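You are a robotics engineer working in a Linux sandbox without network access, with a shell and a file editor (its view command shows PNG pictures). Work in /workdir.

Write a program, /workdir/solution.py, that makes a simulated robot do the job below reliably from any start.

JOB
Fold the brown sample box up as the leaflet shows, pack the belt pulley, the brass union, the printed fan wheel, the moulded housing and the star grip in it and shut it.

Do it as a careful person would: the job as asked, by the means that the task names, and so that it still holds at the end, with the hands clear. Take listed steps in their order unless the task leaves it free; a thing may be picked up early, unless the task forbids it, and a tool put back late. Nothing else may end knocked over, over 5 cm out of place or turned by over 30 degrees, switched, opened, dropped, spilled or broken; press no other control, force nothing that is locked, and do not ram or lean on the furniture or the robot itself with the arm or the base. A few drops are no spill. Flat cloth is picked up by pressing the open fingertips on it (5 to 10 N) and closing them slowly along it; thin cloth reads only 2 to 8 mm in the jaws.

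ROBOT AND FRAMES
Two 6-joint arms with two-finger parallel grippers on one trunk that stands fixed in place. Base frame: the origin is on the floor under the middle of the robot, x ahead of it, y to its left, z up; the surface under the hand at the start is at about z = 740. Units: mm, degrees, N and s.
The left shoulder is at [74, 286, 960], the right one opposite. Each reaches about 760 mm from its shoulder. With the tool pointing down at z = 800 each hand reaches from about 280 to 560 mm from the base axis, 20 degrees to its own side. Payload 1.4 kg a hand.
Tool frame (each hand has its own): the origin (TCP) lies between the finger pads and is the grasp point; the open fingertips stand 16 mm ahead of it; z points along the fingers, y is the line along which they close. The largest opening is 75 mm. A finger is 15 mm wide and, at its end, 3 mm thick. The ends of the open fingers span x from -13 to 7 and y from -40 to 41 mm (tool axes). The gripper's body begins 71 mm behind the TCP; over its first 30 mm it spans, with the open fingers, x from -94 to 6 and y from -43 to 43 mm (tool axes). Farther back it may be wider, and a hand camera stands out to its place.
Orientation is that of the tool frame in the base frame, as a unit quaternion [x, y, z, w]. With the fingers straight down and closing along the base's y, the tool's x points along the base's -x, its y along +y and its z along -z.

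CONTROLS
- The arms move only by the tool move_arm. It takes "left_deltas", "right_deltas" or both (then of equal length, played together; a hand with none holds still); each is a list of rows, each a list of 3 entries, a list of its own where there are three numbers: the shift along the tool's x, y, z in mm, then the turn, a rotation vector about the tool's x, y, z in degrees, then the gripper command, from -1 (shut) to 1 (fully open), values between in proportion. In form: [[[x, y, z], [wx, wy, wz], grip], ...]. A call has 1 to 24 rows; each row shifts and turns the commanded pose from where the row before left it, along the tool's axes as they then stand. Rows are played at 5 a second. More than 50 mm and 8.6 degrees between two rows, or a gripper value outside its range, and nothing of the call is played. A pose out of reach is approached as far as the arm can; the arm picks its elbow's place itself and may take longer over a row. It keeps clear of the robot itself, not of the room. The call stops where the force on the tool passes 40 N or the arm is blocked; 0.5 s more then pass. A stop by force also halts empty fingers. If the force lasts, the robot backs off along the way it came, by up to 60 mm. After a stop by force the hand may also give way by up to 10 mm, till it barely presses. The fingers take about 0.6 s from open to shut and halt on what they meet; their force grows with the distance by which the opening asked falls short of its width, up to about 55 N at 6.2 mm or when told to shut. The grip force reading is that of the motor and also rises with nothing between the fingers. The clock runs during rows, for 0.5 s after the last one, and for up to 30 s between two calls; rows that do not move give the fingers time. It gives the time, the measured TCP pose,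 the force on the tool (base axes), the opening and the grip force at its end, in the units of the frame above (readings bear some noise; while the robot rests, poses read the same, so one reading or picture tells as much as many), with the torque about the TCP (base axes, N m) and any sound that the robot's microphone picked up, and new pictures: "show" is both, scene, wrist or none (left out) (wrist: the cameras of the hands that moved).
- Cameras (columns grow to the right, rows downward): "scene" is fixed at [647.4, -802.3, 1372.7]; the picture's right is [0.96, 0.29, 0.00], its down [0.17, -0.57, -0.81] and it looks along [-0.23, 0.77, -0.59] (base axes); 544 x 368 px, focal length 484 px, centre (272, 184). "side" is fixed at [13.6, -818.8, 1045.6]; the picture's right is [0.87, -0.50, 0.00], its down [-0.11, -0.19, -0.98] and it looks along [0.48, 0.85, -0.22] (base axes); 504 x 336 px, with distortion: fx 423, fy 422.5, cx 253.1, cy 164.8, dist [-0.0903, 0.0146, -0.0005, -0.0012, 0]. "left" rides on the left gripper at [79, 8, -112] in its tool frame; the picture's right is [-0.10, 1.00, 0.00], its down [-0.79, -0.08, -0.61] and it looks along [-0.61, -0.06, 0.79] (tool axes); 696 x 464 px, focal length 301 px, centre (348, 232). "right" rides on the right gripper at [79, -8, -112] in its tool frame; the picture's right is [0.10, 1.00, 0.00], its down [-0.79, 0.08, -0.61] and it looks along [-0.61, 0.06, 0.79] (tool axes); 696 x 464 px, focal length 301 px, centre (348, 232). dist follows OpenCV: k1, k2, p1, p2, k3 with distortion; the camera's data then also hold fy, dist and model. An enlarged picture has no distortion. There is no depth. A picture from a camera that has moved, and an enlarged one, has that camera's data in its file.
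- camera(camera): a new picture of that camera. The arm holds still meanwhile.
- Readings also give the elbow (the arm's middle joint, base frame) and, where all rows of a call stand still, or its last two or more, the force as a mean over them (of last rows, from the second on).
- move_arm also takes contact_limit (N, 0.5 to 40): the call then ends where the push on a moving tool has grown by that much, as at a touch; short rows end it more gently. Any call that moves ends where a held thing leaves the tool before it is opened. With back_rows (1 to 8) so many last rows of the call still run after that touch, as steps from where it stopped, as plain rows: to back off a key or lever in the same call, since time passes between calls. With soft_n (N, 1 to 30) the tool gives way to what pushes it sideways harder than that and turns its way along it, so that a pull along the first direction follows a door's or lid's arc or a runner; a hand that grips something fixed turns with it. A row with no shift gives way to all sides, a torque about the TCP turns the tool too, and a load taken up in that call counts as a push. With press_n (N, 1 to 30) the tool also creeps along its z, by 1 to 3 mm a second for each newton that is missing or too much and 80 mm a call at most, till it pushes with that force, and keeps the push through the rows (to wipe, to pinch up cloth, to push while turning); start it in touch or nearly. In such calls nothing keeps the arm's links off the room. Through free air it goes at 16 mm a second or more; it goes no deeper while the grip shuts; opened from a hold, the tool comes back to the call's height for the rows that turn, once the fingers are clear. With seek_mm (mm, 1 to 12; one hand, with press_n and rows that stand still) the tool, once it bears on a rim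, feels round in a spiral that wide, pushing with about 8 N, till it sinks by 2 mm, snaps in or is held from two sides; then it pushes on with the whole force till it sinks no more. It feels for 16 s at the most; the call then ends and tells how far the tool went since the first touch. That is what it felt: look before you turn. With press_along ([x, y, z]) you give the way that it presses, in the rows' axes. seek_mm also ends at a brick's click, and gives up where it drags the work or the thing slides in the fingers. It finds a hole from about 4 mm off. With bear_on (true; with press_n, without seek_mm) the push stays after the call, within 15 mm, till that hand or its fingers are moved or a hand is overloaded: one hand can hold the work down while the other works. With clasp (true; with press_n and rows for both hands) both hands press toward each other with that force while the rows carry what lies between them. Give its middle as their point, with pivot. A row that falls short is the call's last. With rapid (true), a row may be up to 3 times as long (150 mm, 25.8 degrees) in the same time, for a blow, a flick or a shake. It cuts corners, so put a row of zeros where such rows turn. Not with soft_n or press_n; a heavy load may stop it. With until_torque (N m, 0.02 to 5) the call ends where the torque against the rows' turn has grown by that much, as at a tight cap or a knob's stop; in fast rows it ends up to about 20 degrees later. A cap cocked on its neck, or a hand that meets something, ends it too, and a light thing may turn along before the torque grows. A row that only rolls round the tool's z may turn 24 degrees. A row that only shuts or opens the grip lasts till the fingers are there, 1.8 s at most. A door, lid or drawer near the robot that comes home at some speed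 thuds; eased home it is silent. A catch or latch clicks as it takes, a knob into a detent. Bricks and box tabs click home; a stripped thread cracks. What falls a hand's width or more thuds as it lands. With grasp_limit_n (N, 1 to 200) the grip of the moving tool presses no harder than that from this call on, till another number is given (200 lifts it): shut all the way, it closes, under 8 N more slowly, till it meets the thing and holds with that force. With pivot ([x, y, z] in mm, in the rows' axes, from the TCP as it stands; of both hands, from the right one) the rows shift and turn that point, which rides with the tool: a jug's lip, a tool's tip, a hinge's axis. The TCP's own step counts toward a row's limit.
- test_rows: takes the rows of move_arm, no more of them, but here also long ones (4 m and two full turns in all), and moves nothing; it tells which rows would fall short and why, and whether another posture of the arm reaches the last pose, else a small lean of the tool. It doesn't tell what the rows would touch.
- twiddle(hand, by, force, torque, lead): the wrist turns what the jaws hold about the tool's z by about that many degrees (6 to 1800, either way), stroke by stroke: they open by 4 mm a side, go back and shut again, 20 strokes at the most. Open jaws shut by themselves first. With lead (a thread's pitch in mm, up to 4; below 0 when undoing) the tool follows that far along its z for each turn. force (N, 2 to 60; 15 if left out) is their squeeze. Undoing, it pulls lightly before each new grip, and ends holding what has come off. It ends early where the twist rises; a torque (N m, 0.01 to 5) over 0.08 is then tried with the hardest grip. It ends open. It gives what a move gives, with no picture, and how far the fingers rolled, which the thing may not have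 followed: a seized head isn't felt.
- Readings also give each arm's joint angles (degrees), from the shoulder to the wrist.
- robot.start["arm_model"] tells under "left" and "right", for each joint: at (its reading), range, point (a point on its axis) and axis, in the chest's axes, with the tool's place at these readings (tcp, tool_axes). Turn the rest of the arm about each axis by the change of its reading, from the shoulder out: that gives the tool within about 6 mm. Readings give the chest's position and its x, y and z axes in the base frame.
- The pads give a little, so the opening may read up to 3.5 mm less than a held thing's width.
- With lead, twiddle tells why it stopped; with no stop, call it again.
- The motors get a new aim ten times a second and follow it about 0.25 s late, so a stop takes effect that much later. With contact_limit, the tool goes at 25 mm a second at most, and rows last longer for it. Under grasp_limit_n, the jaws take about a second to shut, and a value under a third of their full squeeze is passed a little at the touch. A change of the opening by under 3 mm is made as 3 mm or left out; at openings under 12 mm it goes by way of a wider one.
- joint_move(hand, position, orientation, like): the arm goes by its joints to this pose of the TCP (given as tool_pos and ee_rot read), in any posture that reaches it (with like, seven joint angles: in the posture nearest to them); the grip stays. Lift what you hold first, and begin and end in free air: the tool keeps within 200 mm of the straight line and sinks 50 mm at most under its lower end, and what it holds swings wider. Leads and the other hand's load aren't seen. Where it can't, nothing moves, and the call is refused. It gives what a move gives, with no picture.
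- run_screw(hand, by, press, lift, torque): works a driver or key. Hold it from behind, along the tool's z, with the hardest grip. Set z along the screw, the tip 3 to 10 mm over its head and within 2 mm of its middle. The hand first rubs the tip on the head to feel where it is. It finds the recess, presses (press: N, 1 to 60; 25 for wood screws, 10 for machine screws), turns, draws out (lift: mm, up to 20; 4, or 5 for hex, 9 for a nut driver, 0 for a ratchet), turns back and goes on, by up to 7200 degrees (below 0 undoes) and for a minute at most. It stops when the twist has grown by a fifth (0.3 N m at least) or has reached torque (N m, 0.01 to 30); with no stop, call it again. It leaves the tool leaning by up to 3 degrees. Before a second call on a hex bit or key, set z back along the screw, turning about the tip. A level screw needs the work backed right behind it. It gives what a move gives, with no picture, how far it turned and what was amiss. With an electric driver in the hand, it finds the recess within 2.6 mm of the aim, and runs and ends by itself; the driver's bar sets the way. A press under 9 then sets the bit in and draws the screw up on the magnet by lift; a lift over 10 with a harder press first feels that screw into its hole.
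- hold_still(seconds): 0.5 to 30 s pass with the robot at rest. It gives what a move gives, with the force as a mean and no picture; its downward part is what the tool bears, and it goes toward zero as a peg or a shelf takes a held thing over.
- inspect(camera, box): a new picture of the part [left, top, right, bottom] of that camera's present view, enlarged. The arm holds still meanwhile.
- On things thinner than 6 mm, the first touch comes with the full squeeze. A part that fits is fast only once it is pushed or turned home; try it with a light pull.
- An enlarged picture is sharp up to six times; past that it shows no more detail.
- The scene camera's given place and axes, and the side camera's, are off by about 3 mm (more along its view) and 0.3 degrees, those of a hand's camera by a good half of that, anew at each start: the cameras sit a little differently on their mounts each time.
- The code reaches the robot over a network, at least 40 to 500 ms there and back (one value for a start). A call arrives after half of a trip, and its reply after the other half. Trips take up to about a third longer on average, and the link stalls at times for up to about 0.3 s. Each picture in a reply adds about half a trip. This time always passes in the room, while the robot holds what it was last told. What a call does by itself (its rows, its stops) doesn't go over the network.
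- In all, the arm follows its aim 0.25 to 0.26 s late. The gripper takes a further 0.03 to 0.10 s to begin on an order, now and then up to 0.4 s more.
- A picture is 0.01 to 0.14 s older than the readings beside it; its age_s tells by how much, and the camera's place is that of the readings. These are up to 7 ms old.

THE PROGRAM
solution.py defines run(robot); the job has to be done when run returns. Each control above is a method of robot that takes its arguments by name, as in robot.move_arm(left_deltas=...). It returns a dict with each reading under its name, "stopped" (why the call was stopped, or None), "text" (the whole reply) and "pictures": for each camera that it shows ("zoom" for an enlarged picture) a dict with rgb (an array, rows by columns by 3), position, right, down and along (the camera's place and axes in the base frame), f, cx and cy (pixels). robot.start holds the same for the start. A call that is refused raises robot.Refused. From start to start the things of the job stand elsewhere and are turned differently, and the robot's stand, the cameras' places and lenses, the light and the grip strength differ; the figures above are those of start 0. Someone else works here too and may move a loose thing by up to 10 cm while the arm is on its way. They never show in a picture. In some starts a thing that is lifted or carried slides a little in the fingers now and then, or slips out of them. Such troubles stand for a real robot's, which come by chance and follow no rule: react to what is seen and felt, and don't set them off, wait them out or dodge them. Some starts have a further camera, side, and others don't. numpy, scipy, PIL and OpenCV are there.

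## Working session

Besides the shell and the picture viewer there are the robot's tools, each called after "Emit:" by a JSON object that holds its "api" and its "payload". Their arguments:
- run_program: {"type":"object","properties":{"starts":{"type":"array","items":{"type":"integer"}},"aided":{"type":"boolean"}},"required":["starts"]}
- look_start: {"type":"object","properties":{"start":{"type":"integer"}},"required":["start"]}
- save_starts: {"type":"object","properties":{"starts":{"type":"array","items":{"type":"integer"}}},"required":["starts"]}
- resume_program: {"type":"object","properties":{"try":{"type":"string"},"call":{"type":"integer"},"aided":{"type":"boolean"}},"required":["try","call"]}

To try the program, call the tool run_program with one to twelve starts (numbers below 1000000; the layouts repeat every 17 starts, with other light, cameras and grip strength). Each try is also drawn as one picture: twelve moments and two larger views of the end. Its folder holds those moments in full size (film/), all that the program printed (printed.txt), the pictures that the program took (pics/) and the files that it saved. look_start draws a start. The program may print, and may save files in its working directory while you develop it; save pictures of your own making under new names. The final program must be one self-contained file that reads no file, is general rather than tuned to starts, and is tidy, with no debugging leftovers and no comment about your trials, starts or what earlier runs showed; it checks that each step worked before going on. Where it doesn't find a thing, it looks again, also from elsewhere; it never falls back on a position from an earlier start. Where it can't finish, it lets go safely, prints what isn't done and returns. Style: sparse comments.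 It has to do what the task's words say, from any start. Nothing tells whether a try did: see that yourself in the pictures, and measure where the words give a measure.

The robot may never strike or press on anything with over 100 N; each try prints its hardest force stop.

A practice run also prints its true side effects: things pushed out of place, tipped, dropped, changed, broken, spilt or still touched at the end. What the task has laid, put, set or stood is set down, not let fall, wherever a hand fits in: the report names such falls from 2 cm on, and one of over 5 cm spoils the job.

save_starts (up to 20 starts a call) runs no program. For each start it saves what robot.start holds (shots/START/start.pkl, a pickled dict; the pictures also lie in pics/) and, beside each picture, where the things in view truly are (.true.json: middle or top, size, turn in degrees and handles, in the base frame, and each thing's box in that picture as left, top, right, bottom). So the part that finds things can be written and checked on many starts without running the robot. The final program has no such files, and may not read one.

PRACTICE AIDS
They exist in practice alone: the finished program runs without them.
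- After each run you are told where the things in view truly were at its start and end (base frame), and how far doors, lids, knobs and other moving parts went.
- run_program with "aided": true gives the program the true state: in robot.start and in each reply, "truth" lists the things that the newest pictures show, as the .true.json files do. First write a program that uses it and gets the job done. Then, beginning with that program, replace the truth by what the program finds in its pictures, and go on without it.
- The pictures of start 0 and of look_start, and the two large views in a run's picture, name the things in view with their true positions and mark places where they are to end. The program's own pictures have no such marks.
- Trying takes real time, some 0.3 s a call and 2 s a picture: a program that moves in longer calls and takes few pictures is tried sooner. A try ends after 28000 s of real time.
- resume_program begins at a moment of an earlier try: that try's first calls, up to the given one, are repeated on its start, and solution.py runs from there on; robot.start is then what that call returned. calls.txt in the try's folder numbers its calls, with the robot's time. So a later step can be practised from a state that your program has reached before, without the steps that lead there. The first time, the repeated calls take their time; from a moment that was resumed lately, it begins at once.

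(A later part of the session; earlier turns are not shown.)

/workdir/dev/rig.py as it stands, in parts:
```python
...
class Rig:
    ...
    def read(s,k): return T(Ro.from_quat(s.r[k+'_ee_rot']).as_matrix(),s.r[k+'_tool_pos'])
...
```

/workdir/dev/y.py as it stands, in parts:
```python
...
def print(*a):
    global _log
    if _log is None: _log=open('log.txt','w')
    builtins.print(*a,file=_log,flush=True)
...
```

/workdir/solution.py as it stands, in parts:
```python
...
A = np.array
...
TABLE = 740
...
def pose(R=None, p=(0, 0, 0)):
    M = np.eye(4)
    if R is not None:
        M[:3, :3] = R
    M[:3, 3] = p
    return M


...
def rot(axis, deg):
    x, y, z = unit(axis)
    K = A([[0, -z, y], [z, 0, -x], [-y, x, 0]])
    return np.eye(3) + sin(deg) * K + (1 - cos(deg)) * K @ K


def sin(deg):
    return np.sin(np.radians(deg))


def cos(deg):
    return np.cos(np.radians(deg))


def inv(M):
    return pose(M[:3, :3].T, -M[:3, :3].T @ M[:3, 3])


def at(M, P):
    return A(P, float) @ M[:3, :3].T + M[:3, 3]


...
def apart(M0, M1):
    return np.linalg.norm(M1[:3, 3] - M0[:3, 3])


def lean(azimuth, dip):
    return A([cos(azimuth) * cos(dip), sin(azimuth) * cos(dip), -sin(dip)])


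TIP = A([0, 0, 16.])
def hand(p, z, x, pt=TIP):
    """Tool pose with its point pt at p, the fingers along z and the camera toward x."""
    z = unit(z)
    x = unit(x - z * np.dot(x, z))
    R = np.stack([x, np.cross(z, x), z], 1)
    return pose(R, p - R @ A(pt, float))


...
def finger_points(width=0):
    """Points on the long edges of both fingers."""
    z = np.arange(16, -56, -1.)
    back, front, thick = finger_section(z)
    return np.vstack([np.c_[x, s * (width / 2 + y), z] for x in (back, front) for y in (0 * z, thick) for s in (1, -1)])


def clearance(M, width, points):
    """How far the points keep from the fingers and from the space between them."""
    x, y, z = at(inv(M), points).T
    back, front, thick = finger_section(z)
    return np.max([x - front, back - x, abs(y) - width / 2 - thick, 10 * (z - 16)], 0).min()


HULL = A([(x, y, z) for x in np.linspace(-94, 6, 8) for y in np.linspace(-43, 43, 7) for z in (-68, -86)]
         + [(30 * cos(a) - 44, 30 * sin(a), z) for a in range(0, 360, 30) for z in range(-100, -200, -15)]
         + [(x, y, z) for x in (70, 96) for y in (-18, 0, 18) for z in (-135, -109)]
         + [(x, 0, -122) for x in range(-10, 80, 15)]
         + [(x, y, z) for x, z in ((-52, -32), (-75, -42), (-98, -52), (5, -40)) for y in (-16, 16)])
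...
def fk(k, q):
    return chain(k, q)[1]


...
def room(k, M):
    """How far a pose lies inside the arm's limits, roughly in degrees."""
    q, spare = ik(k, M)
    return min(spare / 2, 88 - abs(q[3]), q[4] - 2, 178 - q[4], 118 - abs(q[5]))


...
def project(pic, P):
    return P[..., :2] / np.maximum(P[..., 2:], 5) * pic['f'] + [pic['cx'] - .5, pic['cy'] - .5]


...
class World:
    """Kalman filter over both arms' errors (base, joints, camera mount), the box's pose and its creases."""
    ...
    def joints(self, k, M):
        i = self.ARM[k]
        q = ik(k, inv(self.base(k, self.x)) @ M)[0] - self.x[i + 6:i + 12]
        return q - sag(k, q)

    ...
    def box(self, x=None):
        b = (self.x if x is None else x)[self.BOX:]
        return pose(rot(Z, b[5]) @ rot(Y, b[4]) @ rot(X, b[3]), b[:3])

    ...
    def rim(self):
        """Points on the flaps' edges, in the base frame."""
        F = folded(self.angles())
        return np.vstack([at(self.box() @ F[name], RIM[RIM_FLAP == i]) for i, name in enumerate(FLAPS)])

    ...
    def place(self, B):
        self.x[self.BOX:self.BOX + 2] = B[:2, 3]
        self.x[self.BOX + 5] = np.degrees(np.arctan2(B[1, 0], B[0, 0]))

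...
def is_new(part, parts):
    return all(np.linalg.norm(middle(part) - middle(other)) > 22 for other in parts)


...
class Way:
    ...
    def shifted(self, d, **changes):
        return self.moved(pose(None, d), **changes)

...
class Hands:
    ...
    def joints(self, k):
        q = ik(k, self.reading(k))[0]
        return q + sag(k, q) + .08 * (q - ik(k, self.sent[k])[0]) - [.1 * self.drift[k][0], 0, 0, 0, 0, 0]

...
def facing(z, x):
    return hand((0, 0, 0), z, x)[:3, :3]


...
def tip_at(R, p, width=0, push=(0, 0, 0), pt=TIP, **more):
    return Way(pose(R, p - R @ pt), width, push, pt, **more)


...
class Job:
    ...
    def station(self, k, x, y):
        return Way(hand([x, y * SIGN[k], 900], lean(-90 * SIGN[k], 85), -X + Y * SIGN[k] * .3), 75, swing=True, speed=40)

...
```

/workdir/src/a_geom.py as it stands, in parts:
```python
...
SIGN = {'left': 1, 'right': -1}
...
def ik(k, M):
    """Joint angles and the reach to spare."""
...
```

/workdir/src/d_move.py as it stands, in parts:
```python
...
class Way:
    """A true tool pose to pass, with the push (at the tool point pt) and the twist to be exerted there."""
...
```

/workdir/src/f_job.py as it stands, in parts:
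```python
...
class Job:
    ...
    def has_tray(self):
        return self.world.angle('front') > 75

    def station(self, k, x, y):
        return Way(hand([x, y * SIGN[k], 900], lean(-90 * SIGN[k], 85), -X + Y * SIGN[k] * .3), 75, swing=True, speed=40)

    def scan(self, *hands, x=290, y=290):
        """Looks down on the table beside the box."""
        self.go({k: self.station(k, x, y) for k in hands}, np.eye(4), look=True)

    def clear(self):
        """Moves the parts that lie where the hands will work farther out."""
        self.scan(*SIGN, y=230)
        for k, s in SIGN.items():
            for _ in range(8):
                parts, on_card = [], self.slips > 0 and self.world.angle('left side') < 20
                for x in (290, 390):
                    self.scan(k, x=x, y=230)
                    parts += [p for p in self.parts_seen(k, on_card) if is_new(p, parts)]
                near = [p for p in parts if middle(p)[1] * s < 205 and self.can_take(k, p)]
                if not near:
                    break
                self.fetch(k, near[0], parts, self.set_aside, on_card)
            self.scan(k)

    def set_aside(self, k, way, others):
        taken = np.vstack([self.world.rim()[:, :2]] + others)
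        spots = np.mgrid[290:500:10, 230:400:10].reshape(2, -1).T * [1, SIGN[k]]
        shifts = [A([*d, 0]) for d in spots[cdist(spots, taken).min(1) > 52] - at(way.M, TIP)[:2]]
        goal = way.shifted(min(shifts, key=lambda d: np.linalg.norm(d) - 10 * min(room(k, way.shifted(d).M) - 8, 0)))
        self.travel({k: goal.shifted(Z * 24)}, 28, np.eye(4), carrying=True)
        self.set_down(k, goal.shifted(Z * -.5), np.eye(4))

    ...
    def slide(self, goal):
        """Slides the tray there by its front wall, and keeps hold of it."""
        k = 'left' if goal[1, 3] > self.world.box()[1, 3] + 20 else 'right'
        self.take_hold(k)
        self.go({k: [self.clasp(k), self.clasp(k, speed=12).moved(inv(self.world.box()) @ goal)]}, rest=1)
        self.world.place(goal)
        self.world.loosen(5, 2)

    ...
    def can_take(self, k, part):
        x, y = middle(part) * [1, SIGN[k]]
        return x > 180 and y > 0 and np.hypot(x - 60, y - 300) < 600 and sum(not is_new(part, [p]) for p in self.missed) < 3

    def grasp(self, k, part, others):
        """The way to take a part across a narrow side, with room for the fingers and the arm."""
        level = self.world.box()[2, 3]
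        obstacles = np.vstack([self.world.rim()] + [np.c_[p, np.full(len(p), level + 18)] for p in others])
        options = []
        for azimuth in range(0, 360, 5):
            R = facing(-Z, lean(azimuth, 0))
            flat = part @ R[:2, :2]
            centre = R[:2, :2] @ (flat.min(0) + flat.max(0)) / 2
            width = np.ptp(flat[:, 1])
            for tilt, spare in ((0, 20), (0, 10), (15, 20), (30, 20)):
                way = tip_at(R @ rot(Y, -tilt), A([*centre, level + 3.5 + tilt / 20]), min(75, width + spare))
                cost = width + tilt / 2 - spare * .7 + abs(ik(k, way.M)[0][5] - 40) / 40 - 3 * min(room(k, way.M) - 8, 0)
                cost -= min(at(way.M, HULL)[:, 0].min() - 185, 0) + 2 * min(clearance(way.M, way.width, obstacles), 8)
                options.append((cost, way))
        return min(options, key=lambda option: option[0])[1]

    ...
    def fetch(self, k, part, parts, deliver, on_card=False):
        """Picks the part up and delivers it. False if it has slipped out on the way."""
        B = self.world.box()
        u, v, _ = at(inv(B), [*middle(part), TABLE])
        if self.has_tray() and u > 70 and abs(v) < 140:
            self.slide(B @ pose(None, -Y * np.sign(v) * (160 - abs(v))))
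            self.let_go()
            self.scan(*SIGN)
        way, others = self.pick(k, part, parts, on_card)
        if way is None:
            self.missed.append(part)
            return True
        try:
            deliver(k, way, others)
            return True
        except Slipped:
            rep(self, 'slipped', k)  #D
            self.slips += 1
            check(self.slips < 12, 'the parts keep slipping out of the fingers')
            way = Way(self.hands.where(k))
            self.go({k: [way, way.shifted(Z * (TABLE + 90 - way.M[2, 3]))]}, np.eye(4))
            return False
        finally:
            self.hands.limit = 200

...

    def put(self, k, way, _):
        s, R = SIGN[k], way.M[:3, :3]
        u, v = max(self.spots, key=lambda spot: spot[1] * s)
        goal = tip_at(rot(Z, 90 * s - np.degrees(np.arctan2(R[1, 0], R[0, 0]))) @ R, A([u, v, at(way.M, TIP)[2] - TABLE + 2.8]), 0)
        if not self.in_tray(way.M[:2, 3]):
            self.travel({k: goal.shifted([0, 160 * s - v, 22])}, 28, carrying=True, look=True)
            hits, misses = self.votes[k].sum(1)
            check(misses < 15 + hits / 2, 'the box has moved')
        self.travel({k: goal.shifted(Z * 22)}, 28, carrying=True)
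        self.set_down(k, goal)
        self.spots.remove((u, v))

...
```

View /workdir/runs/074_start1708/film.png

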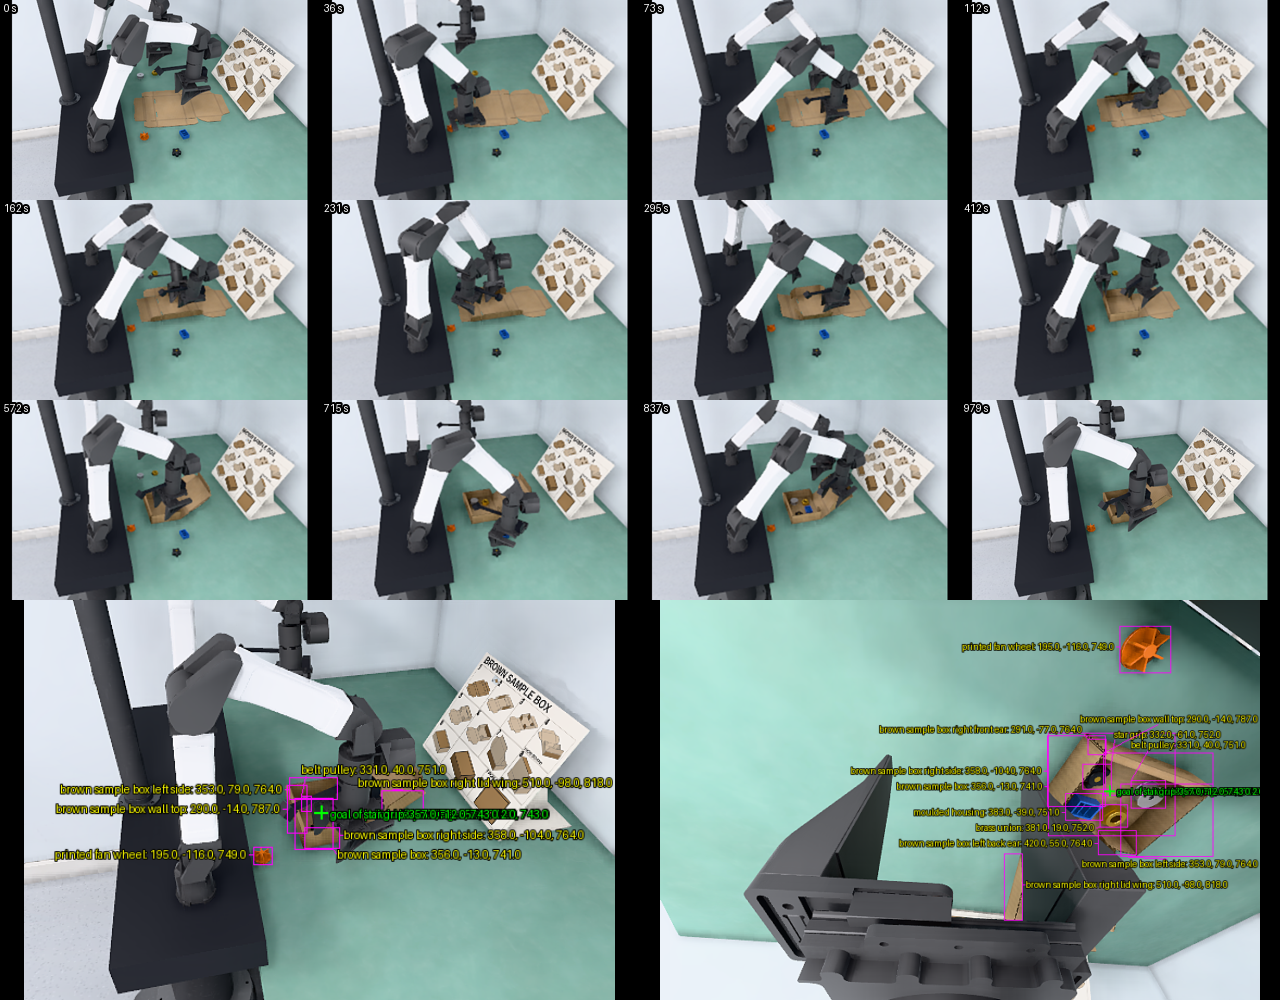

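```bash
cd /workdir && cat dev/sheet.py && ls runs/074_start1708 && ls runs/074_start1708/pics | grep -v json | head -70 | tr '\n' ' ' && head -40 runs/074_start1708/calls.txt | cut -c1-200
```

```text
import sys,glob,cv2,numpy as np,os
run=sorted(glob.glob('/workdir/runs/'+(sys.argv[1] if sys.argv[1]!='.' else '')+'*'))[-1];pat=sys.argv[2];sel=sys.argv[3] if len(sys.argv)>3 else ':';cols=int(sys.argv[4]) if len(sys.argv)>4 else 4
f=sorted(glob.glob(run+'/film/*.png')) if pat=='film' else sorted([x for p in pat.split(',') for x in glob.glob(run+'/pics/*'+p+'*.png')],key=lambda x:int(os.path.basename(x).split('_')[0]))
if sel.startswith('n'): 
    a,b=[int(x) for x in sel[1:].split('-')];f=[x for x in f if a<=int(os.path.basename(x).split('_')[0])<=b]
else: f=eval('f['+sel+']') if ':' in sel else [f[int(i)] for i in sel.split(',')]
w=min(696,1600//cols);h=w*2//3;ims=[]
for x in f:
    im=cv2.resize(cv2.imread(x),(w,h),interpolation=cv2.INTER_AREA);cv2.putText(im,os.path.basename(x)[:-4],(3,15),0,.5,(0,0,255),1);ims.append(im)
while len(ims)%cols: ims.append(ims[0]*0)
cv2.imwrite('/workdir/tmp/a.png',np.vstack([np.hstack(ims[i:i+cols]) for i in range(0,len(ims),cols)]));print(run,len(f))
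calls.txt
film
film.png
pics
printed.txt
solution.py
000_left.png 000_right.png 000_scene.png 000_side.png 001_scene.png 002_left.png 002_right.png 003_left.png 003_right.png 005_left.png 005_right.png 008_left.png 008_right.png 009_left.png 009_right.png 011_left.png 012_left.png 013_left.png 015_right.png 016_right.png 017_right.png 019_right.png 020_right.png 022_right.png 023_left.png 023_right.png 033_left.png 033_right.png 034_left.png 034_right.png 050_left.png 050_right.png 061_left.png 061_right.png 062_left.png 062_right.png 072_left.png 072_right.png 081_left.png 081_right.png 082_left.png 082_right.png 099_left.png 099_right.png 101_left.png 101_right.png 117_left.png 117_right.png 118_left.png 118_right.png 126_left.png 126_right.png 157_left.png 157_right.png 161_left.png 170_right.png 176_right.png 184_right.png 192_left.png 192_right.png 230_left.png 230_right.png 237_left.png 237_right.png 238_left.png 238_right.png 240_left.png 240_right.png 263_left.png 263_right.png 1 0.1 s camera
2 2.5 s move_arm
3 6.6 s move_arm
4 9.3 s move_arm
5 15.3 s move_arm
6 16.1 s move_arm
7 20.6 s move_arm
8 22.6 s move_arm
9 24.8 s move_arm
10 27.1 s move_arm
11 28.8 s move_arm
12 31.0 s move_arm
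13 36.2 s move_arm
14 40.8 s move_arm
15 43.0 s move_arm
16 45.3 s move_arm
17 48.9 s move_arm
18 52.0 s move_arm
19 53.5 s move_arm
20 55.0 s move_arm
21 56.2 s move_arm
22 57.3 s move_arm
23 60.2 s move_arm
24 63.8 s move_arm
25 67.8 s move_arm
26 71.5 s move_arm
27 73.2 s move_arm
28 75.6 s move_arm
29 79.1 s move_arm
30 81.2 s move_arm
31 83.0 s move_arm
32 85.3 s move_arm
33 88.8 s move_arm
34 92.7 s move_arm
35 96.2 s move_arm
36 99.8 s move_arm
37 103.8 s move_arm
38 105.3 s move_arm
39 108.5 s move_arm
40 112.4 s move_arm
```

```bash
cd /workdir && ls runs/074_start1708/pics | grep right.png | tr '\n' ' ' | sed 's/_right.png//g'; python3 - <<'E'
import cv2,numpy as np
ns=['015','016','017','019','020','022','263','265']
import os
d='runs/074_start1708/pics/'
fs=[d+n+'_right.png' for n in ns if os.path.exists(d+n+'_right.png')]
ims=[cv2.resize(cv2.imread(f),(464,309),interpolation=cv2.INTER_AREA) for f in fs]
for im,f in zip(ims,fs): cv2.putText(im,f[-13:-4],(3,15),0,.5,(0,0,255),1)
while len(ims)%3: ims.append(ims[0]*0)
cv2.imwrite('tmp/a.png',np.vstack([np.hstack(ims[i:i+3]) for i in range(0,len(ims),3)]))
E
```

```text
000 002 003 005 008 009 015 016 017 019 020 022 023 033 034 050 061 062 072 081 082 099 101 117 118 126 157 170 176 184 192 230 237 238 240 263 264 286 287 288 293 296 301 305 306 307 312 313 317 318 323 326 330 334 337 339 341 343 345 352 353 354 356 358 360 362 364 366 368 375 376 378 379 381 383 385 387 389 391 398 400 401 402 404 406 408 410 412 414 
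```

View /workdir/tmp/a.png

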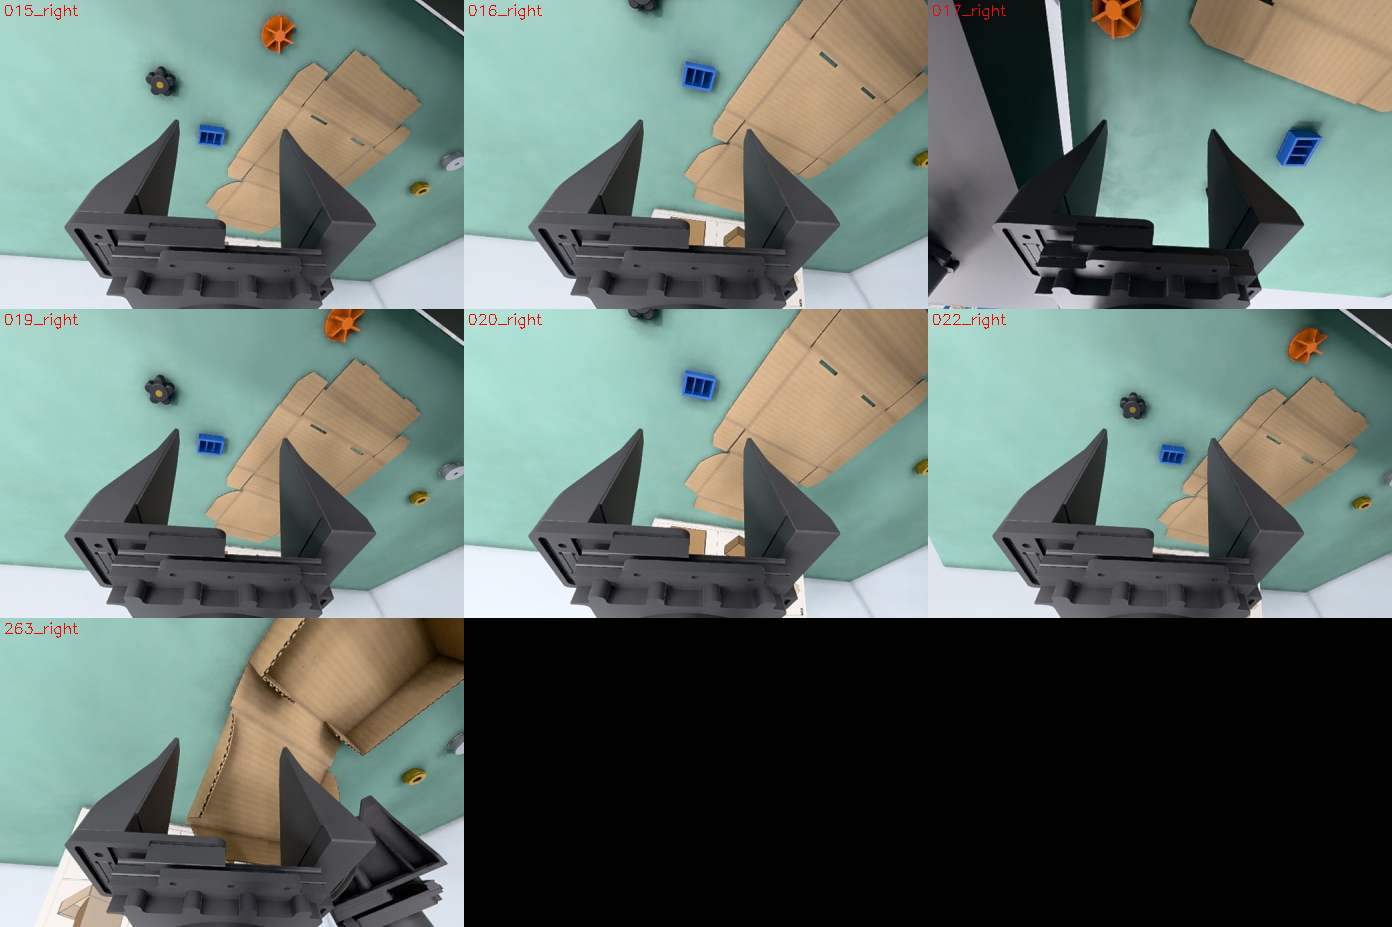

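```bash
cd /workdir && cat > tmp/pp.py <<'E'
import cv2,numpy as np,os,sys,glob
d=sorted(glob.glob('/workdir/runs/'+sys.argv[1]+'*'))[-1]+'/pics/'
fs=[f for n in sys.argv[3].split(',') for f in glob.glob(d+n+'_'+sys.argv[2]+'*.png')]
c=int(sys.argv[4]) if len(sys.argv)>4 else 3
w=min(696,1392//c);h=w*2//3
ims=[cv2.resize(cv2.imread(f),(w,h),interpolation=cv2.INTER_AREA) for f in fs]
for im,f in zip(ims,fs): cv2.putText(im,os.path.basename(f)[:-4],(3,15),0,.5,(0,0,255),1)
while len(ims)%c: ims.append(ims[0]*0)
cv2.imwrite('/workdir/tmp/a.png',np.vstack([np.hstack(ims[i:i+c]) for i in range(0,len(ims),c)]))
E
python3 tmp/pp.py 074_start1708 right 286,287,288,293,296,301,305,306,307,312,313,317,318,323,326,330 4
```

```text
(no output)
```

View /workdir/tmp/a.png

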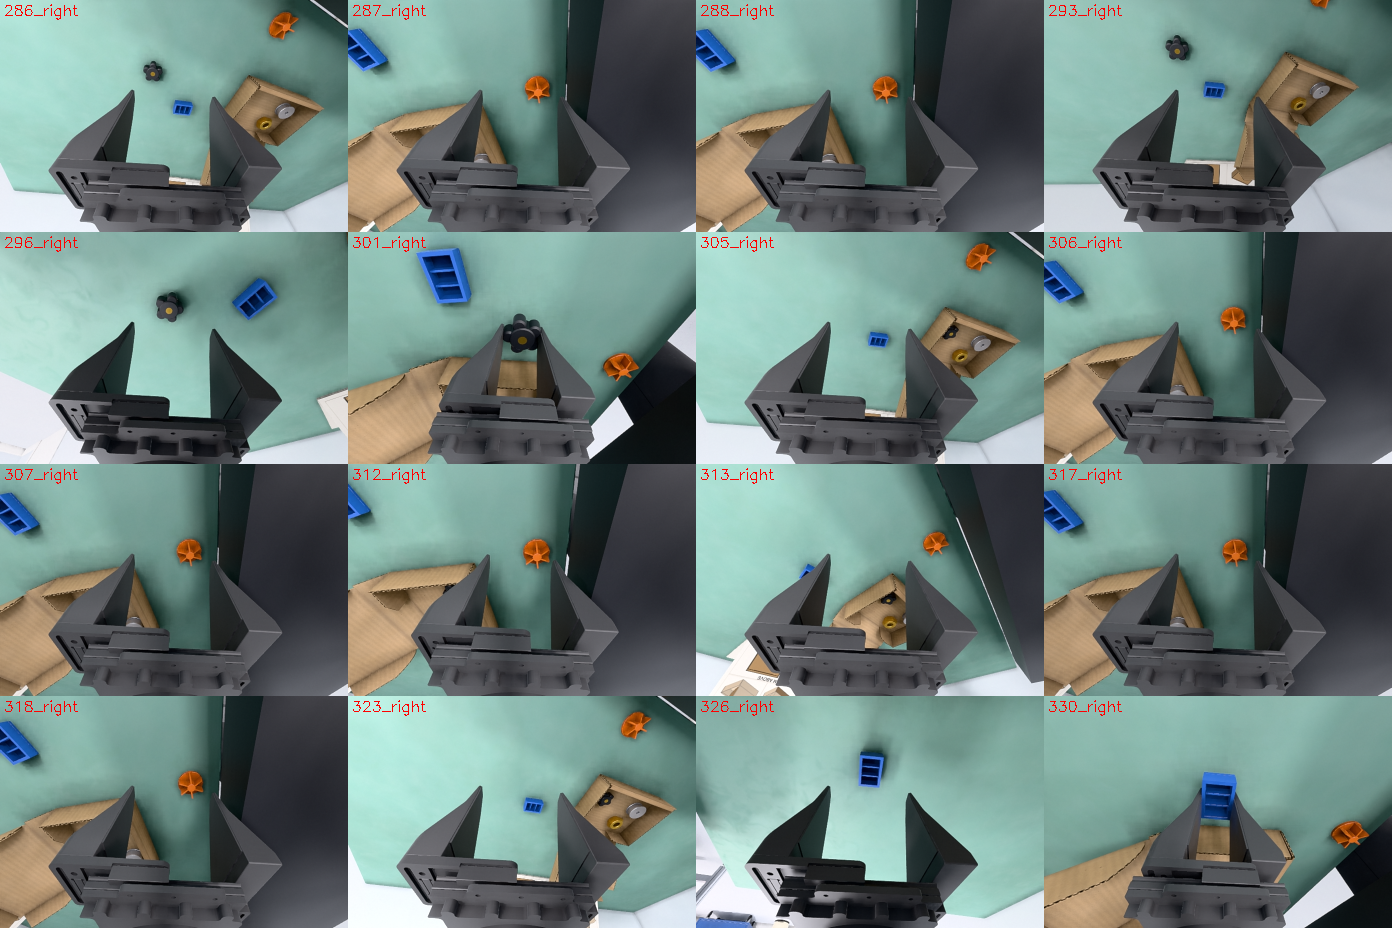

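```bash
cd /workdir && cat > tmp/g2.py <<'E'
import sys;sys.path.insert(0,'/workdir')
from solution import *
k='right'
for x,y in ((195,-116),(175,-116),(195,-250),(175,-330),(195,-30),(220,-116)):
    print(x,y)
    for tilt in (-35,-25,-15,0,15,30):
        best=[]
        for az in range(0,360,10):
            R=facing(-Z,lean(az,0))@rot(Y,-tilt)
            M=tip_at(R,A([x,y,744])).M
            H=at(M,HULL);j6=at(M,[[-44,0,z] for z in range(-70,-240,-10)])
            best.append((min(H[:,0].min()-178,j6[:,0].min()-208,3*room(k,M)),az,H[:,0].min(),j6[:,0].min(),room(k,M),room(k,pose(None,Z*66)@M)))
        b=max(best);print('   tilt',tilt,'az',b[1],'hull %.0f j6 %.0f room %.0f/%.0f'%b[2:])
E
python3 tmp/g2.py; sed -n '/^def audit/,/^def /p' dev/y.py
```

```text
195 -116
   tilt -35 az 180 hull 188 j6 280 room 35/24
   tilt -25 az 250 hull 165 j6 221 room 36/24
   tilt -15 az 250 hull 157 j6 217 room 48/34
   tilt 0 az 270 hull 152 j6 195 room 66/49
   tilt 15 az 270 hull 152 j6 195 room 79/61
   tilt 30 az 270 hull 152 j6 195 room 67/67
175 -116
   tilt -35 az 180 hull 168 j6 260 room 38/27
   tilt -25 az 250 hull 145 j6 201 room 37/25
   tilt -15 az 250 hull 137 j6 197 room 49/35
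   tilt 0 az 270 hull 132 j6 175 room 67/50
   tilt 15 az 270 hull 132 j6 175 room 80/62
   tilt 30 az 270 hull 132 j6 175 room 69/69
195 -250
   tilt -35 az 180 hull 188 j6 280 room 39/26
   tilt -25 az 250 hull 165 j6 221 room 54/37
   tilt -15 az 250 hull 157 j6 217 room 62/43
   tilt 0 az 270 hull 152 j6 195 room 63/49
   tilt 15 az 270 hull 152 j6 195 room 47/47
   tilt 30 az 270 hull 152 j6 195 room 27/27
175 -330
   tilt -35 az 180 hull 168 j6 260 room 42/29
   tilt -25 az 250 hull 145 j6 201 room 66/44
   tilt -15 az 250 hull 137 j6 197 room 69/46
   tilt 0 az 270 hull 132 j6 175 room 35/35
   tilt 15 az 270 hull 132 j6 175 room 11/11
   tilt 30 az 270 hull 132 j6 175 room -12/-12
195 -30
   tilt -35 az 180 hull 188 j6 280 room 29/20
   tilt -25 az 250 hull 165 j6 221 room 22/12
   tilt -15 az 250 hull 157 j6 217 room 36/25
   tilt 0 az 270 hull 152 j6 195 room 57/44
   tilt 15 az 270 hull 152 j6 195 room 77/61
   tilt 30 az 270 hull 152 j6 195 room 73/73
220 -116
   tilt -35 az 180 hull 213 j6 305 room 31/20
   tilt -25 az 250 hull 190 j6 246 room 34/23
   tilt -15 az 250 hull 182 j6 242 room 46/33
   tilt 0 az 270 hull 177 j6 220 room 65/49
   tilt 15 az 270 hull 177 j6 220 room 77/61
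   tilt 30 az 270 hull 177 j6 220 room 65/65
def audit(j,plan):
    for k,v in plan.items():
        w=min(v,key=lambda w:room(k,w.M))
        if room(k,w.M)<1: print('LIMIT',j.robot.n,k,I(ik(k,w.M)[0]),round(ik(k,w.M)[1]))
    n=max(map(len,plan.values()));worst={}
    F=folded(j.world.angles());B=j.world.box();rim=at(B,np.einsum('nij,nj->ni',A([F[f] for f in FLAPS])[RIM_FLAP],np.c_[RIM,np.ones(len(RIM))])[:,:3])
    def low(k,v): worst[k]=min(worst.get(k,99),v)
    for i in range(n):
        M={k:plan[k][min(i,len(plan[k])-1)].M if k in plan else LAST.get(k,j.hands.where(k)) for k in SIGN}
        low('hands',gap(M['left'],M['right']))
        for k in plan:
            P=at(M[k],HULL);ax=at(M[k],[[-44,0,z] for z in range(-115,-240,-15)])
            low('beam '+k,np.hypot(np.maximum(P[:,0]-140,0),np.maximum(abs(P[:,2]-868)-22,0)).min()-28)
            low('table '+k,P[:,2].min()-745);low('box '+k,cdist(P[:-8],rim).min())
    LAST.update({k:v[-1].M for k,v in plan.items()})
    for k,v in worst.items():
        if v<(15 if k=='hands' else 18 if 'table' in k else 8): print('CLASH',j.robot.n,k,round(v))
LAST={}
def spy_look(j,v):
```

```bash
cd /workdir && cat > tmp/g3.py <<'E'
import sys;sys.path.insert(0,'/workdir')
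from solution import *
k='right'
mount=hand([79,-8,-112],[-.61,.06,.79],[.1,1,0],(0,0,0))
pic=dict(f=301,cx=348,cy=232)
fm=np.zeros((464,696),np.uint8);P=finger_points(75)
for s in (1,-1):
    o=project(pic,at(inv(mount),P[P[:,1]*s>0]));cv2.fillConvexPoly(fm,cv2.convexHull(np.round(o).astype(np.int32)),1)
fm[315:,100:600]=1
def cover(x,y):
    C=Job.station(None,k,x,y).M@mount
    out={}
    for X_ in range(170,561,30):
        for Y_ in range(0,481,30):
            Q=A([(X_+22*cos(a),-Y_+22*sin(a),z) for a in range(0,360,30) for z in (740,758)])
            m=np.round(project(pic,at(inv(C),Q))).astype(int)
            out[X_,Y_]=(m>2).all() and (m[:,0]<693).all() and (m[:,1]<461).all() and not fm[m[:,1],m[:,0]].any()
    return out
def show(sts):
    c=[cover(*s) for s in sts];print(sts,[round(room(k,Job.station(None,k,*s).M)) for s in sts])
    for X_ in range(560,169,-30): print(X_,' '.join(''.join(str(i) for i,o in enumerate(c) if o[X_,Y_])[:3].ljust(3,'.') for Y_ in range(0,481,30)))
    print('   ',' '.join(f'{y:<3}' for y in range(0,481,30)))
show(eval(sys.argv[1]))
E
python3 tmp/g3.py "[(290,230),(390,230),(290,290)]"; python3 tmp/g3.py "[(290,290),(400,260),(300,400),(270,200),(420,420),(470,250)]"
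```

```text
[(290, 230), (390, 230), (290, 290)] [28, 23, 27]
560 ... ... ... 1.. 1.. 1.. 01. 1.. 2.. ... ... ... 1.. 01. 01. 012 02.
530 ... ... ... 0.. 01. 012 012 012 2.. 2.. ... 1.. 1.. 01. 01. 012 02.
500 ... ... 0.. 0.. 012 012 012 012 2.. 2.. 1.. 1.. 01. 01. 012 012 2..
470 ... ... ... 0.. 0.. 012 012 012 12. 2.. 1.. 1.. 01. 01. 012 012 2..
440 1.. 1.. ... 0.. 0.. 012 012 012 12. 12. 1.. 01. 01. 012 012 02. 2..
410 1.. 1.. 1.. 1.. 01. 01. 012 012 12. 12. 1.. 01. 01. 012 02. 02. 2..
380 12. 1.. 1.. 1.. 01. 01. 012 012 012 12. 012 01. 02. 02. 02. 02. 2..
350 012 012 12. 12. 1.. 01. 01. 012 012 02. 02. 02. 02. 02. 02. 2.. 2..
320 012 012 012 012 012 012 012 02. 02. 02. 02. 02. 02. 02. 02. 2.. 2..
290 012 012 012 012 02. 02. 02. 02. 02. 02. 02. 02. 02. 2.. 2.. ... ...
260 012 012 02. 02. 02. 02. 02. 02. 02. 02. 2.. 2.. ... ... ... ... ...
230 02. 02. 02. 02. 02. 02. 02. 02. 2.. 2.. ... ... ... ... ... ... ...
200 02. 02. 02. 02. 02. 2.. 2.. ... ... ... ... ... ... ... ... ... ...
170 0.. 02. 02. 2.. 2.. ... ... ... ... ... ... ... ... ... ... ... ...
    0   30  60  90  120 150 180 210 240 270 300 330 360 390 420 450 480
[(290, 290), (400, 260), (300, 400), (270, 200), (420, 420), (470, 250)] [27, 22, 25, 29, 15, 11]
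560 4.. 4.. ... ... 1.. 15. 15. 15. 015 ... 4.. 245 124 134 135 013 01.
530 45. 45. 4.. 4.. 3.. 013 015 015 012 025 245 245 123 134 134 013 01.
500 45. 345 345 345 034 013 013 015 012 025 25. 124 123 134 013 013 014
470 145 145 345 345 345 034 013 014 014 012 125 123 123 123 013 014 04.
440 124 124 134 134 345 013 013 014 014 012 124 123 123 012 013 014 04.
410 124 124 124 123 134 134 013 014 014 014 123 123 123 012 034 04. 024
380 012 124 124 123 123 123 013 014 014 013 012 123 023 023 034 024 02.
350 012 012 012 012 123 123 123 012 014 034 023 023 023 023 023 02. 02.
320 012 012 012 012 012 012 012 023 023 023 023 023 023 023 02. 02. 02.
290 012 012 012 012 012 023 023 023 023 023 023 023 023 02. 02. 2.. 2..
260 023 012 023 023 023 023 023 023 023 023 023 02. 2.. 2.. 2.. ... ...
230 03. 03. 023 023 023 023 023 023 02. 02. 2.. 2.. ... ... ... ... ...
200 03. 03. 03. 03. 023 023 02. 2.. 2.. 2.. ... ... ... ... ... ... ...
170 3.. 03. 03. 0.. 0.. 2.. 2.. 2.. ... ... ... ... ... ... ... ... ...
    0   30  60  90  120 150 180 210 240 270 300 330 360 390 420 450 480
```

```bash
cd /workdir && cat >> tmp/g3.py <<'E'
E
sed -i 's/^show(eval(sys.argv\[1\]))$//' tmp/g3.py && cat >> tmp/g3.py <<'E'
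def station(self,k,x,y,back=0):
    return Way(hand([x, y * SIGN[k], 900], rot(Y,back)@lean(-90 * SIGN[k], 85), -X + Y * SIGN[k] * .3), 75, swing=True, speed=40)
Job.station=station
show(eval(sys.argv[1]))
for s in eval(sys.argv[1]):
    M=station(None,k,*s).M;H=at(M,HULL);print(s,ik(k,M)[0].round(),H[:,0].min().round(),H[H[:,0].argmin(),2].round())
E
python3 tmp/g3.py "[(250,330,18),(250,200,18)]"
```

```text
Traceback (most recent call last):
  File "/workdir/tmp/g3.py", line 27, in <module>
    show(eval(sys.argv[1]))
    ~~~~^^^^^^^^^^^^^^^^^^^
  File "/workdir/tmp/g3.py", line 20, in show
    c=[cover(*s) for s in sts];print(sts,[round(room(k,Job.station(None,k,*s).M)) for s in sts])
       ~~~~~^^^^
TypeError: cover() takes 2 positional arguments but 3 were given
```

```bash
cd /workdir && sed -i 's/^def cover(x,y):/def cover(*a):/; s/Job.station(None,k,x,y).M@mount/Job.station(None,k,*a).M@mount/' tmp/g3.py && python3 tmp/g3.py "[(270,330,20),(270,200,20),(290,290,20)]"
```

```text
[(270, 330, 20), (270, 200, 20), (290, 290, 20)] [11, 13, 10]
560 ... ... ... ... ... ... ... ... ... ... ... ... ... ... ... ... ...
530 ... ... ... ... ... ... ... ... ... ... ... ... ... ... ... ... 2..
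500 ... ... ... ... ... ... ... ... ... ... ... ... ... 1.. ... ... 2..
470 ... ... ... ... ... ... ... ... ... ... ... ... ... 1.. ... 2.. 2..
440 ... ... ... ... ... ... ... ... ... ... ... 1.. 1.. 1.. 2.. 2.. 02.
410 ... ... ... ... ... 12. 2.. 2.. 2.. 2.. 0.. 1.. 1.. 1.. 2.. 02. 02.
380 ... ... 1.. 1.. 1.. 1.. 12. 02. 02. 02. 01. 1.. 1.. 12. 2.. 02. 02.
350 ... ... ... 1.. 1.. 1.. 12. 02. 02. 02. 01. 1.. 1.. 12. 02. 02. 02.
320 02. ... ... 1.. 1.. 1.. 1.. 2.. 02. 012 01. 01. 12. 12. 02. 02. 02.
290 02. 02. 02. ... 1.. 1.. 1.. 12. 02. 012 012 012 12. 012 02. 02. 02.
260 012 02. 02. 02. 012 12. 12. 12. 012 012 012 012 012 012 02. 02. 0..
230 012 012 012 012 012 012 012 012 012 012 012 012 02. 02. 0.. 0.. ...
200 012 012 012 012 012 012 012 012 012 012 02. 02. 0.. 0.. ... ... ...
170 012 012 012 012 012 012 012 012 02. 0.. 0.. 0.. ... ... ... ... ...
    0   30  60  90  120 150 180 210 240 270 300 330 360 390 420 450 480
(270, 330, 20) [ -6.  18. 105.  77.  87. -25.] 221.0 1049.0
(270, 200, 20) [ 18.  20. 102.  75.  79.  -3.] 221.0 1049.0
(290, 290, 20) [  1.  22. 100.  78.  84. -18.] 241.0 1049.0
```

```bash
cd /workdir && python3 - <<'E'
p='src/f_job.py';s=open(p).read()
def rp(a,b):
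    global s
    assert s.count(a)==1,a
    s=s.replace(a,b)
rp("""        return Way(hand([x, y * SIGN[k], 900], lean(-90 * SIGN[k], 85), -X + Y * SIGN[k] * .3), 75, swing=True, speed=40)
""","""        fingers = rot(Y, max(0, 290 - x)) @ lean(-90 * SIGN[k], 85)
        return Way(hand([x, y * SIGN[k], 900], fingers, -X + Y * SIGN[k] * .3), 75, swing=True, speed=40)
""")
rp("for x in (290, 390):\n                    self.scan(k, x=x, y=230)","for x in (390, 290, 270):\n                    self.scan(k, x=x, y=230)")
rp("""    def set_aside(self, k, way, others):
        taken = np.vstack([self.world.rim()[:, :2]] + others)
        spots = np.mgrid[290:500:10, 230:400:10].reshape(2, -1).T * [1, SIGN[k]]
        shifts = [A([*d, 0]) for d in spots[cdist(spots, taken).min(1) > 52] - at(way.M, TIP)[:2]]
        goal = way.shifted(min(shifts, key=lambda d: np.linalg.norm(d) - 10 * min(room(k, way.shifted(d).M) - 8, 0)))
""","""    def obstacles(self, parts):
        return np.vstack([self.world.rim()] + [np.c_[p, np.full(len(p), TABLE + 18)] for p in parts])

    def set_aside(self, k, way, others):
        taken = self.obstacles(others)
        spots = np.mgrid[290:500:10, 230:400:10].reshape(2, -1).T * [1, SIGN[k]]
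        free = spots[cdist(spots, taken[:, :2]).min(1) > 52]
        goal = min((way.shifted([*d, 0]) for d in free - at(way.M, TIP)[:2]),
                   key=lambda g: apart(g.M, way.M) - 10 * min(room(k, g.M) - 8, clearance(g.M, 55, taken) - 5, 0))
""")
rp("""        return x > 180 and y > 0 and np.hypot(x - 60, y - 300) < 600 and sum(not is_new(part, [p]) for p in self.missed) < 3
""","""        return x > 160 and y > 0 and np.hypot(x - 60, y - 300) < 600 and self.misses(part) < 3

    def misses(self, part):
        return sum(not is_new(part, [p]) for p in self.missed)
""")
rp("""        level = self.world.box()[2, 3]
        obstacles = np.vstack([self.world.rim()] + [np.c_[p, np.full(len(p), level + 18)] for p in others])
        options = []
""","""        level, obstacles, options = self.world.box()[2, 3], self.obstacles(others), []
        platform = 178 + 10 * self.misses(part) - 20 * (HULL[:, 0] > 10)
""")
rp("""            for tilt, spare in ((0, 20), (0, 10), (15, 20), (30, 20)):
                way = tip_at(R @ rot(Y, -tilt), A([*centre, level + 3.5 + tilt / 20]), min(75, width + spare))
                cost = width + tilt / 2 - spare * .7 + abs(ik(k, way.M)[0][5] - 40) / 40 - 3 * min(room(k, way.M) - 8, 0)
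                cost -= min(at(way.M, HULL)[:, 0].min() - 185, 0) + 2 * min(clearance(way.M, way.width, obstacles), 8)
""","""            for tilt, spare in ((0, 20), (0, 10), (15, 20), (30, 20), (-20, 20), (-30, 20)):
                way = tip_at(R @ rot(Y, -tilt), A([*centre, level + 3.5 + abs(tilt) / 20]), min(75, width + spare))
                q = self.world.joints(k, way.M)
                cost = width + max(tilt / 2, -tilt) - spare * .7 + abs(q[5] - 40) / 40 - 3 * min(room(k, way.M) - 8, 0)
                cost += 5 * max(0, *platform - at(fk(k, q), HULL)[:, 0]) - 2 * min(clearance(way.M, way.width, obstacles), 8)
""")
rp("""        if self.has_tray() and u > 70 and abs(v) < 140:
            self.slide(B @ pose(None, -Y * np.sign(v) * (160 - abs(v))))
""","""        if self.has_tray() and abs(v) < 140 and (u > 70 or u < -80 and B[0, 3] < 385):
            self.slide(B @ pose(None, -Y * np.sign(v) * (160 - abs(v)) if u > 0 else X * (400 - B[0, 3])))
""")
rp("""    def put(self, k, way, _):
        s, R = SIGN[k], way.M[:3, :3]
""","""    def put(self, k, way, others):
        s, R = SIGN[k], way.M[:3, :3]
        if R[2, 0] > .1:  # leaning back, the hand would not fit into the tray
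            return self.set_aside(k, way, others)
""")
rp("(300, 400), (270, 200), (420, 420)","(270, 330), (300, 400), (420, 420)")
open(p,'w').write(s)
E
dev/final; cat > tmp/g4.py <<'E'
import sys,time;sys.path.insert(0,'/workdir')
from solution import *
j=Job.__new__(Job);j.world=World(740);j.world.place(pose(None,(402,0,740)));j.missed=[]
for k in ('right','left'):
  for x,y in ((170,116),(195,116),(210,116),(225,116),(242,178),(195,30),(175,330),(210,330),(300,300)):
    o=[]
    for name,part in (('round',A([(21*cos(a),21*sin(a)) for a in range(0,360,20)])),('rect',A([(-20,-13),(20,-13),(20,13),(-20,13.)]))):
        t=time.time();w=j.grasp(k,(part+[x,y*SIGN[k]]).astype(np.float32),[]);R=w.M[:3,:3];H=at(w.M,HULL)
        o.append('az %4.0f tilt %3.0f w %.0f hull %.0f cam %.0f room %.0f'%(np.degrees(np.arctan2(R[1,0],R[0,0])),-np.degrees(np.arcsin(R[2,0])),w.width,H[HULL[:,0]<10,0].min(),H[HULL[:,0]>10,0].min(),room(k,w.M)))
    print(k[0],x,y,' | '.join(o))
print(time.time()-t)
E
python3 tmp/g4.py; for r in 1706 1710; do ls runs/074_start$r/pics | grep png | tail -8 | tr '\n' ' '; echo; done
```

```text
1595 lines
r 170 116 az  180 tilt -30 w 61 hull 194 cam 149 room 44 | az  180 tilt -30 w 46 hull 194 cam 149 room 44
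r 195 116 az  160 tilt -30 w 61 hull 212 cam 169 room 49 | az  180 tilt -30 w 46 hull 219 cam 174 room 40
r 210 116 az  180 tilt -20 w 61 hull 224 cam 163 room 47 | az  180 tilt -20 w 46 hull 224 cam 163 room 47
r 225 116 az -120 tilt  -0 w 61 hull 185 cam 161 room 64 | az  -90 tilt  -0 w 60 hull 182 cam 207 room 65
r 242 178 az  140 tilt  -0 w 61 hull 210 cam 157 room 55 | az  -90 tilt  -0 w 60 hull 199 cam 224 room 68
r 195 30 az  180 tilt -30 w 61 hull 219 cam 174 room 34 | az  180 tilt -30 w 46 hull 219 cam 174 room 34
r 175 330 az  180 tilt -30 w 61 hull 199 cam 154 room 47 | az  180 tilt -30 w 46 hull 199 cam 154 room 47
r 210 330 az  120 tilt -20 w 61 hull 184 cam 171 room 57 | az  180 tilt -20 w 46 hull 224 cam 163 room 52
r 300 300 az  140 tilt  -0 w 61 hull 268 cam 215 room 65 | az  180 tilt  -0 w 46 hull 294 cam 204 room 64
l 170 116 az  180 tilt -30 w 61 hull 194 cam 149 room 44 | az  180 tilt -30 w 46 hull 194 cam 149 room 44
l 195 116 az -160 tilt -30 w 61 hull 212 cam 169 room 49 | az  180 tilt -30 w 46 hull 219 cam 174 room 40
l 210 116 az  180 tilt -20 w 61 hull 224 cam 163 room 47 | az  180 tilt -20 w 46 hull 224 cam 163 room 47
l 225 116 az  120 tilt  -0 w 61 hull 185 cam 161 room 64 | az   90 tilt  -0 w 60 hull 182 cam 207 room 65
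l 242 178 az -140 tilt  -0 w 61 hull 210 cam 157 room 55 | az   90 tilt  -0 w 60 hull 199 cam 224 room 68
l 195 30 az  180 tilt -30 w 61 hull 219 cam 174 room 34 | az  180 tilt -30 w 46 hull 219 cam 174 room 34
l 175 330 az  180 tilt -30 w 61 hull 199 cam 154 room 47 | az  180 tilt -30 w 46 hull 199 cam 154 room 47
l 210 330 az -120 tilt -20 w 61 hull 184 cam 171 room 57 | az  180 tilt -20 w 46 hull 224 cam 163 room 52
l 300 300 az -140 tilt  -0 w 61 hull 268 cam 215 room 65 | az  180 tilt  -0 w 46 hull 294 cam 204 room 64
0.3936769962310791
297_left.png 297_right.png 301_left.png 301_right.png 315_left.png 315_right.png 316_left.png 316_right.png 
279_left.png 279_right.png 284_left.png 284_right.png 298_left.png 298_right.png 299_left.png 299_right.png 
```

```bash
cd /workdir && sed -i 's/- 20 \* (HULL\[:, 0\] > 10)/- 10 * (HULL[:, 0] > 10)/' src/f_job.py && python3 - <<'E'
import cv2,numpy as np
fs=['runs/074_start1706/pics/301_left.png','runs/074_start1706/pics/315_right.png','runs/074_start1710/pics/284_left.png','runs/074_start1710/pics/298_right.png']
ims=[cv2.resize(cv2.imread(f),(522,348),interpolation=cv2.INTER_AREA) for f in fs]
cv2.imwrite('tmp/a.png',np.vstack([np.hstack(ims[:2]),np.hstack(ims[2:])]))
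E
```

```text
(no output)
```

View /workdir/tmp/a.png

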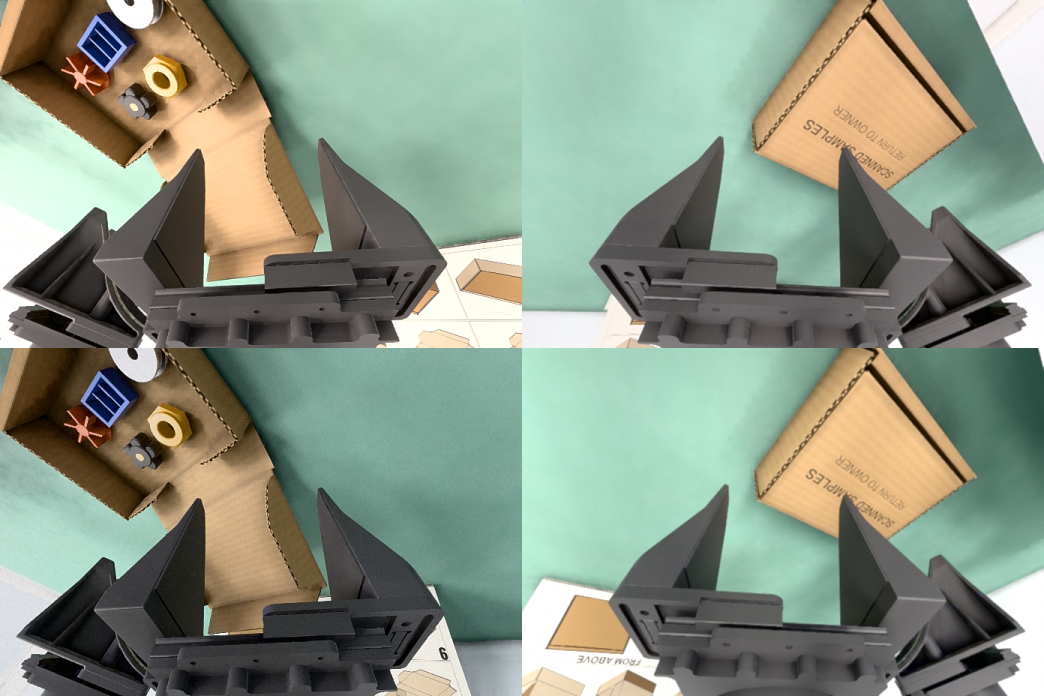

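```bash
cd /workdir
dev/b until=straighten ZOOM=False; python3 dev/fake.py 13 2>&1 | tail -5 | cut -c1-200
```

```text
layout 13 sim time 51
```

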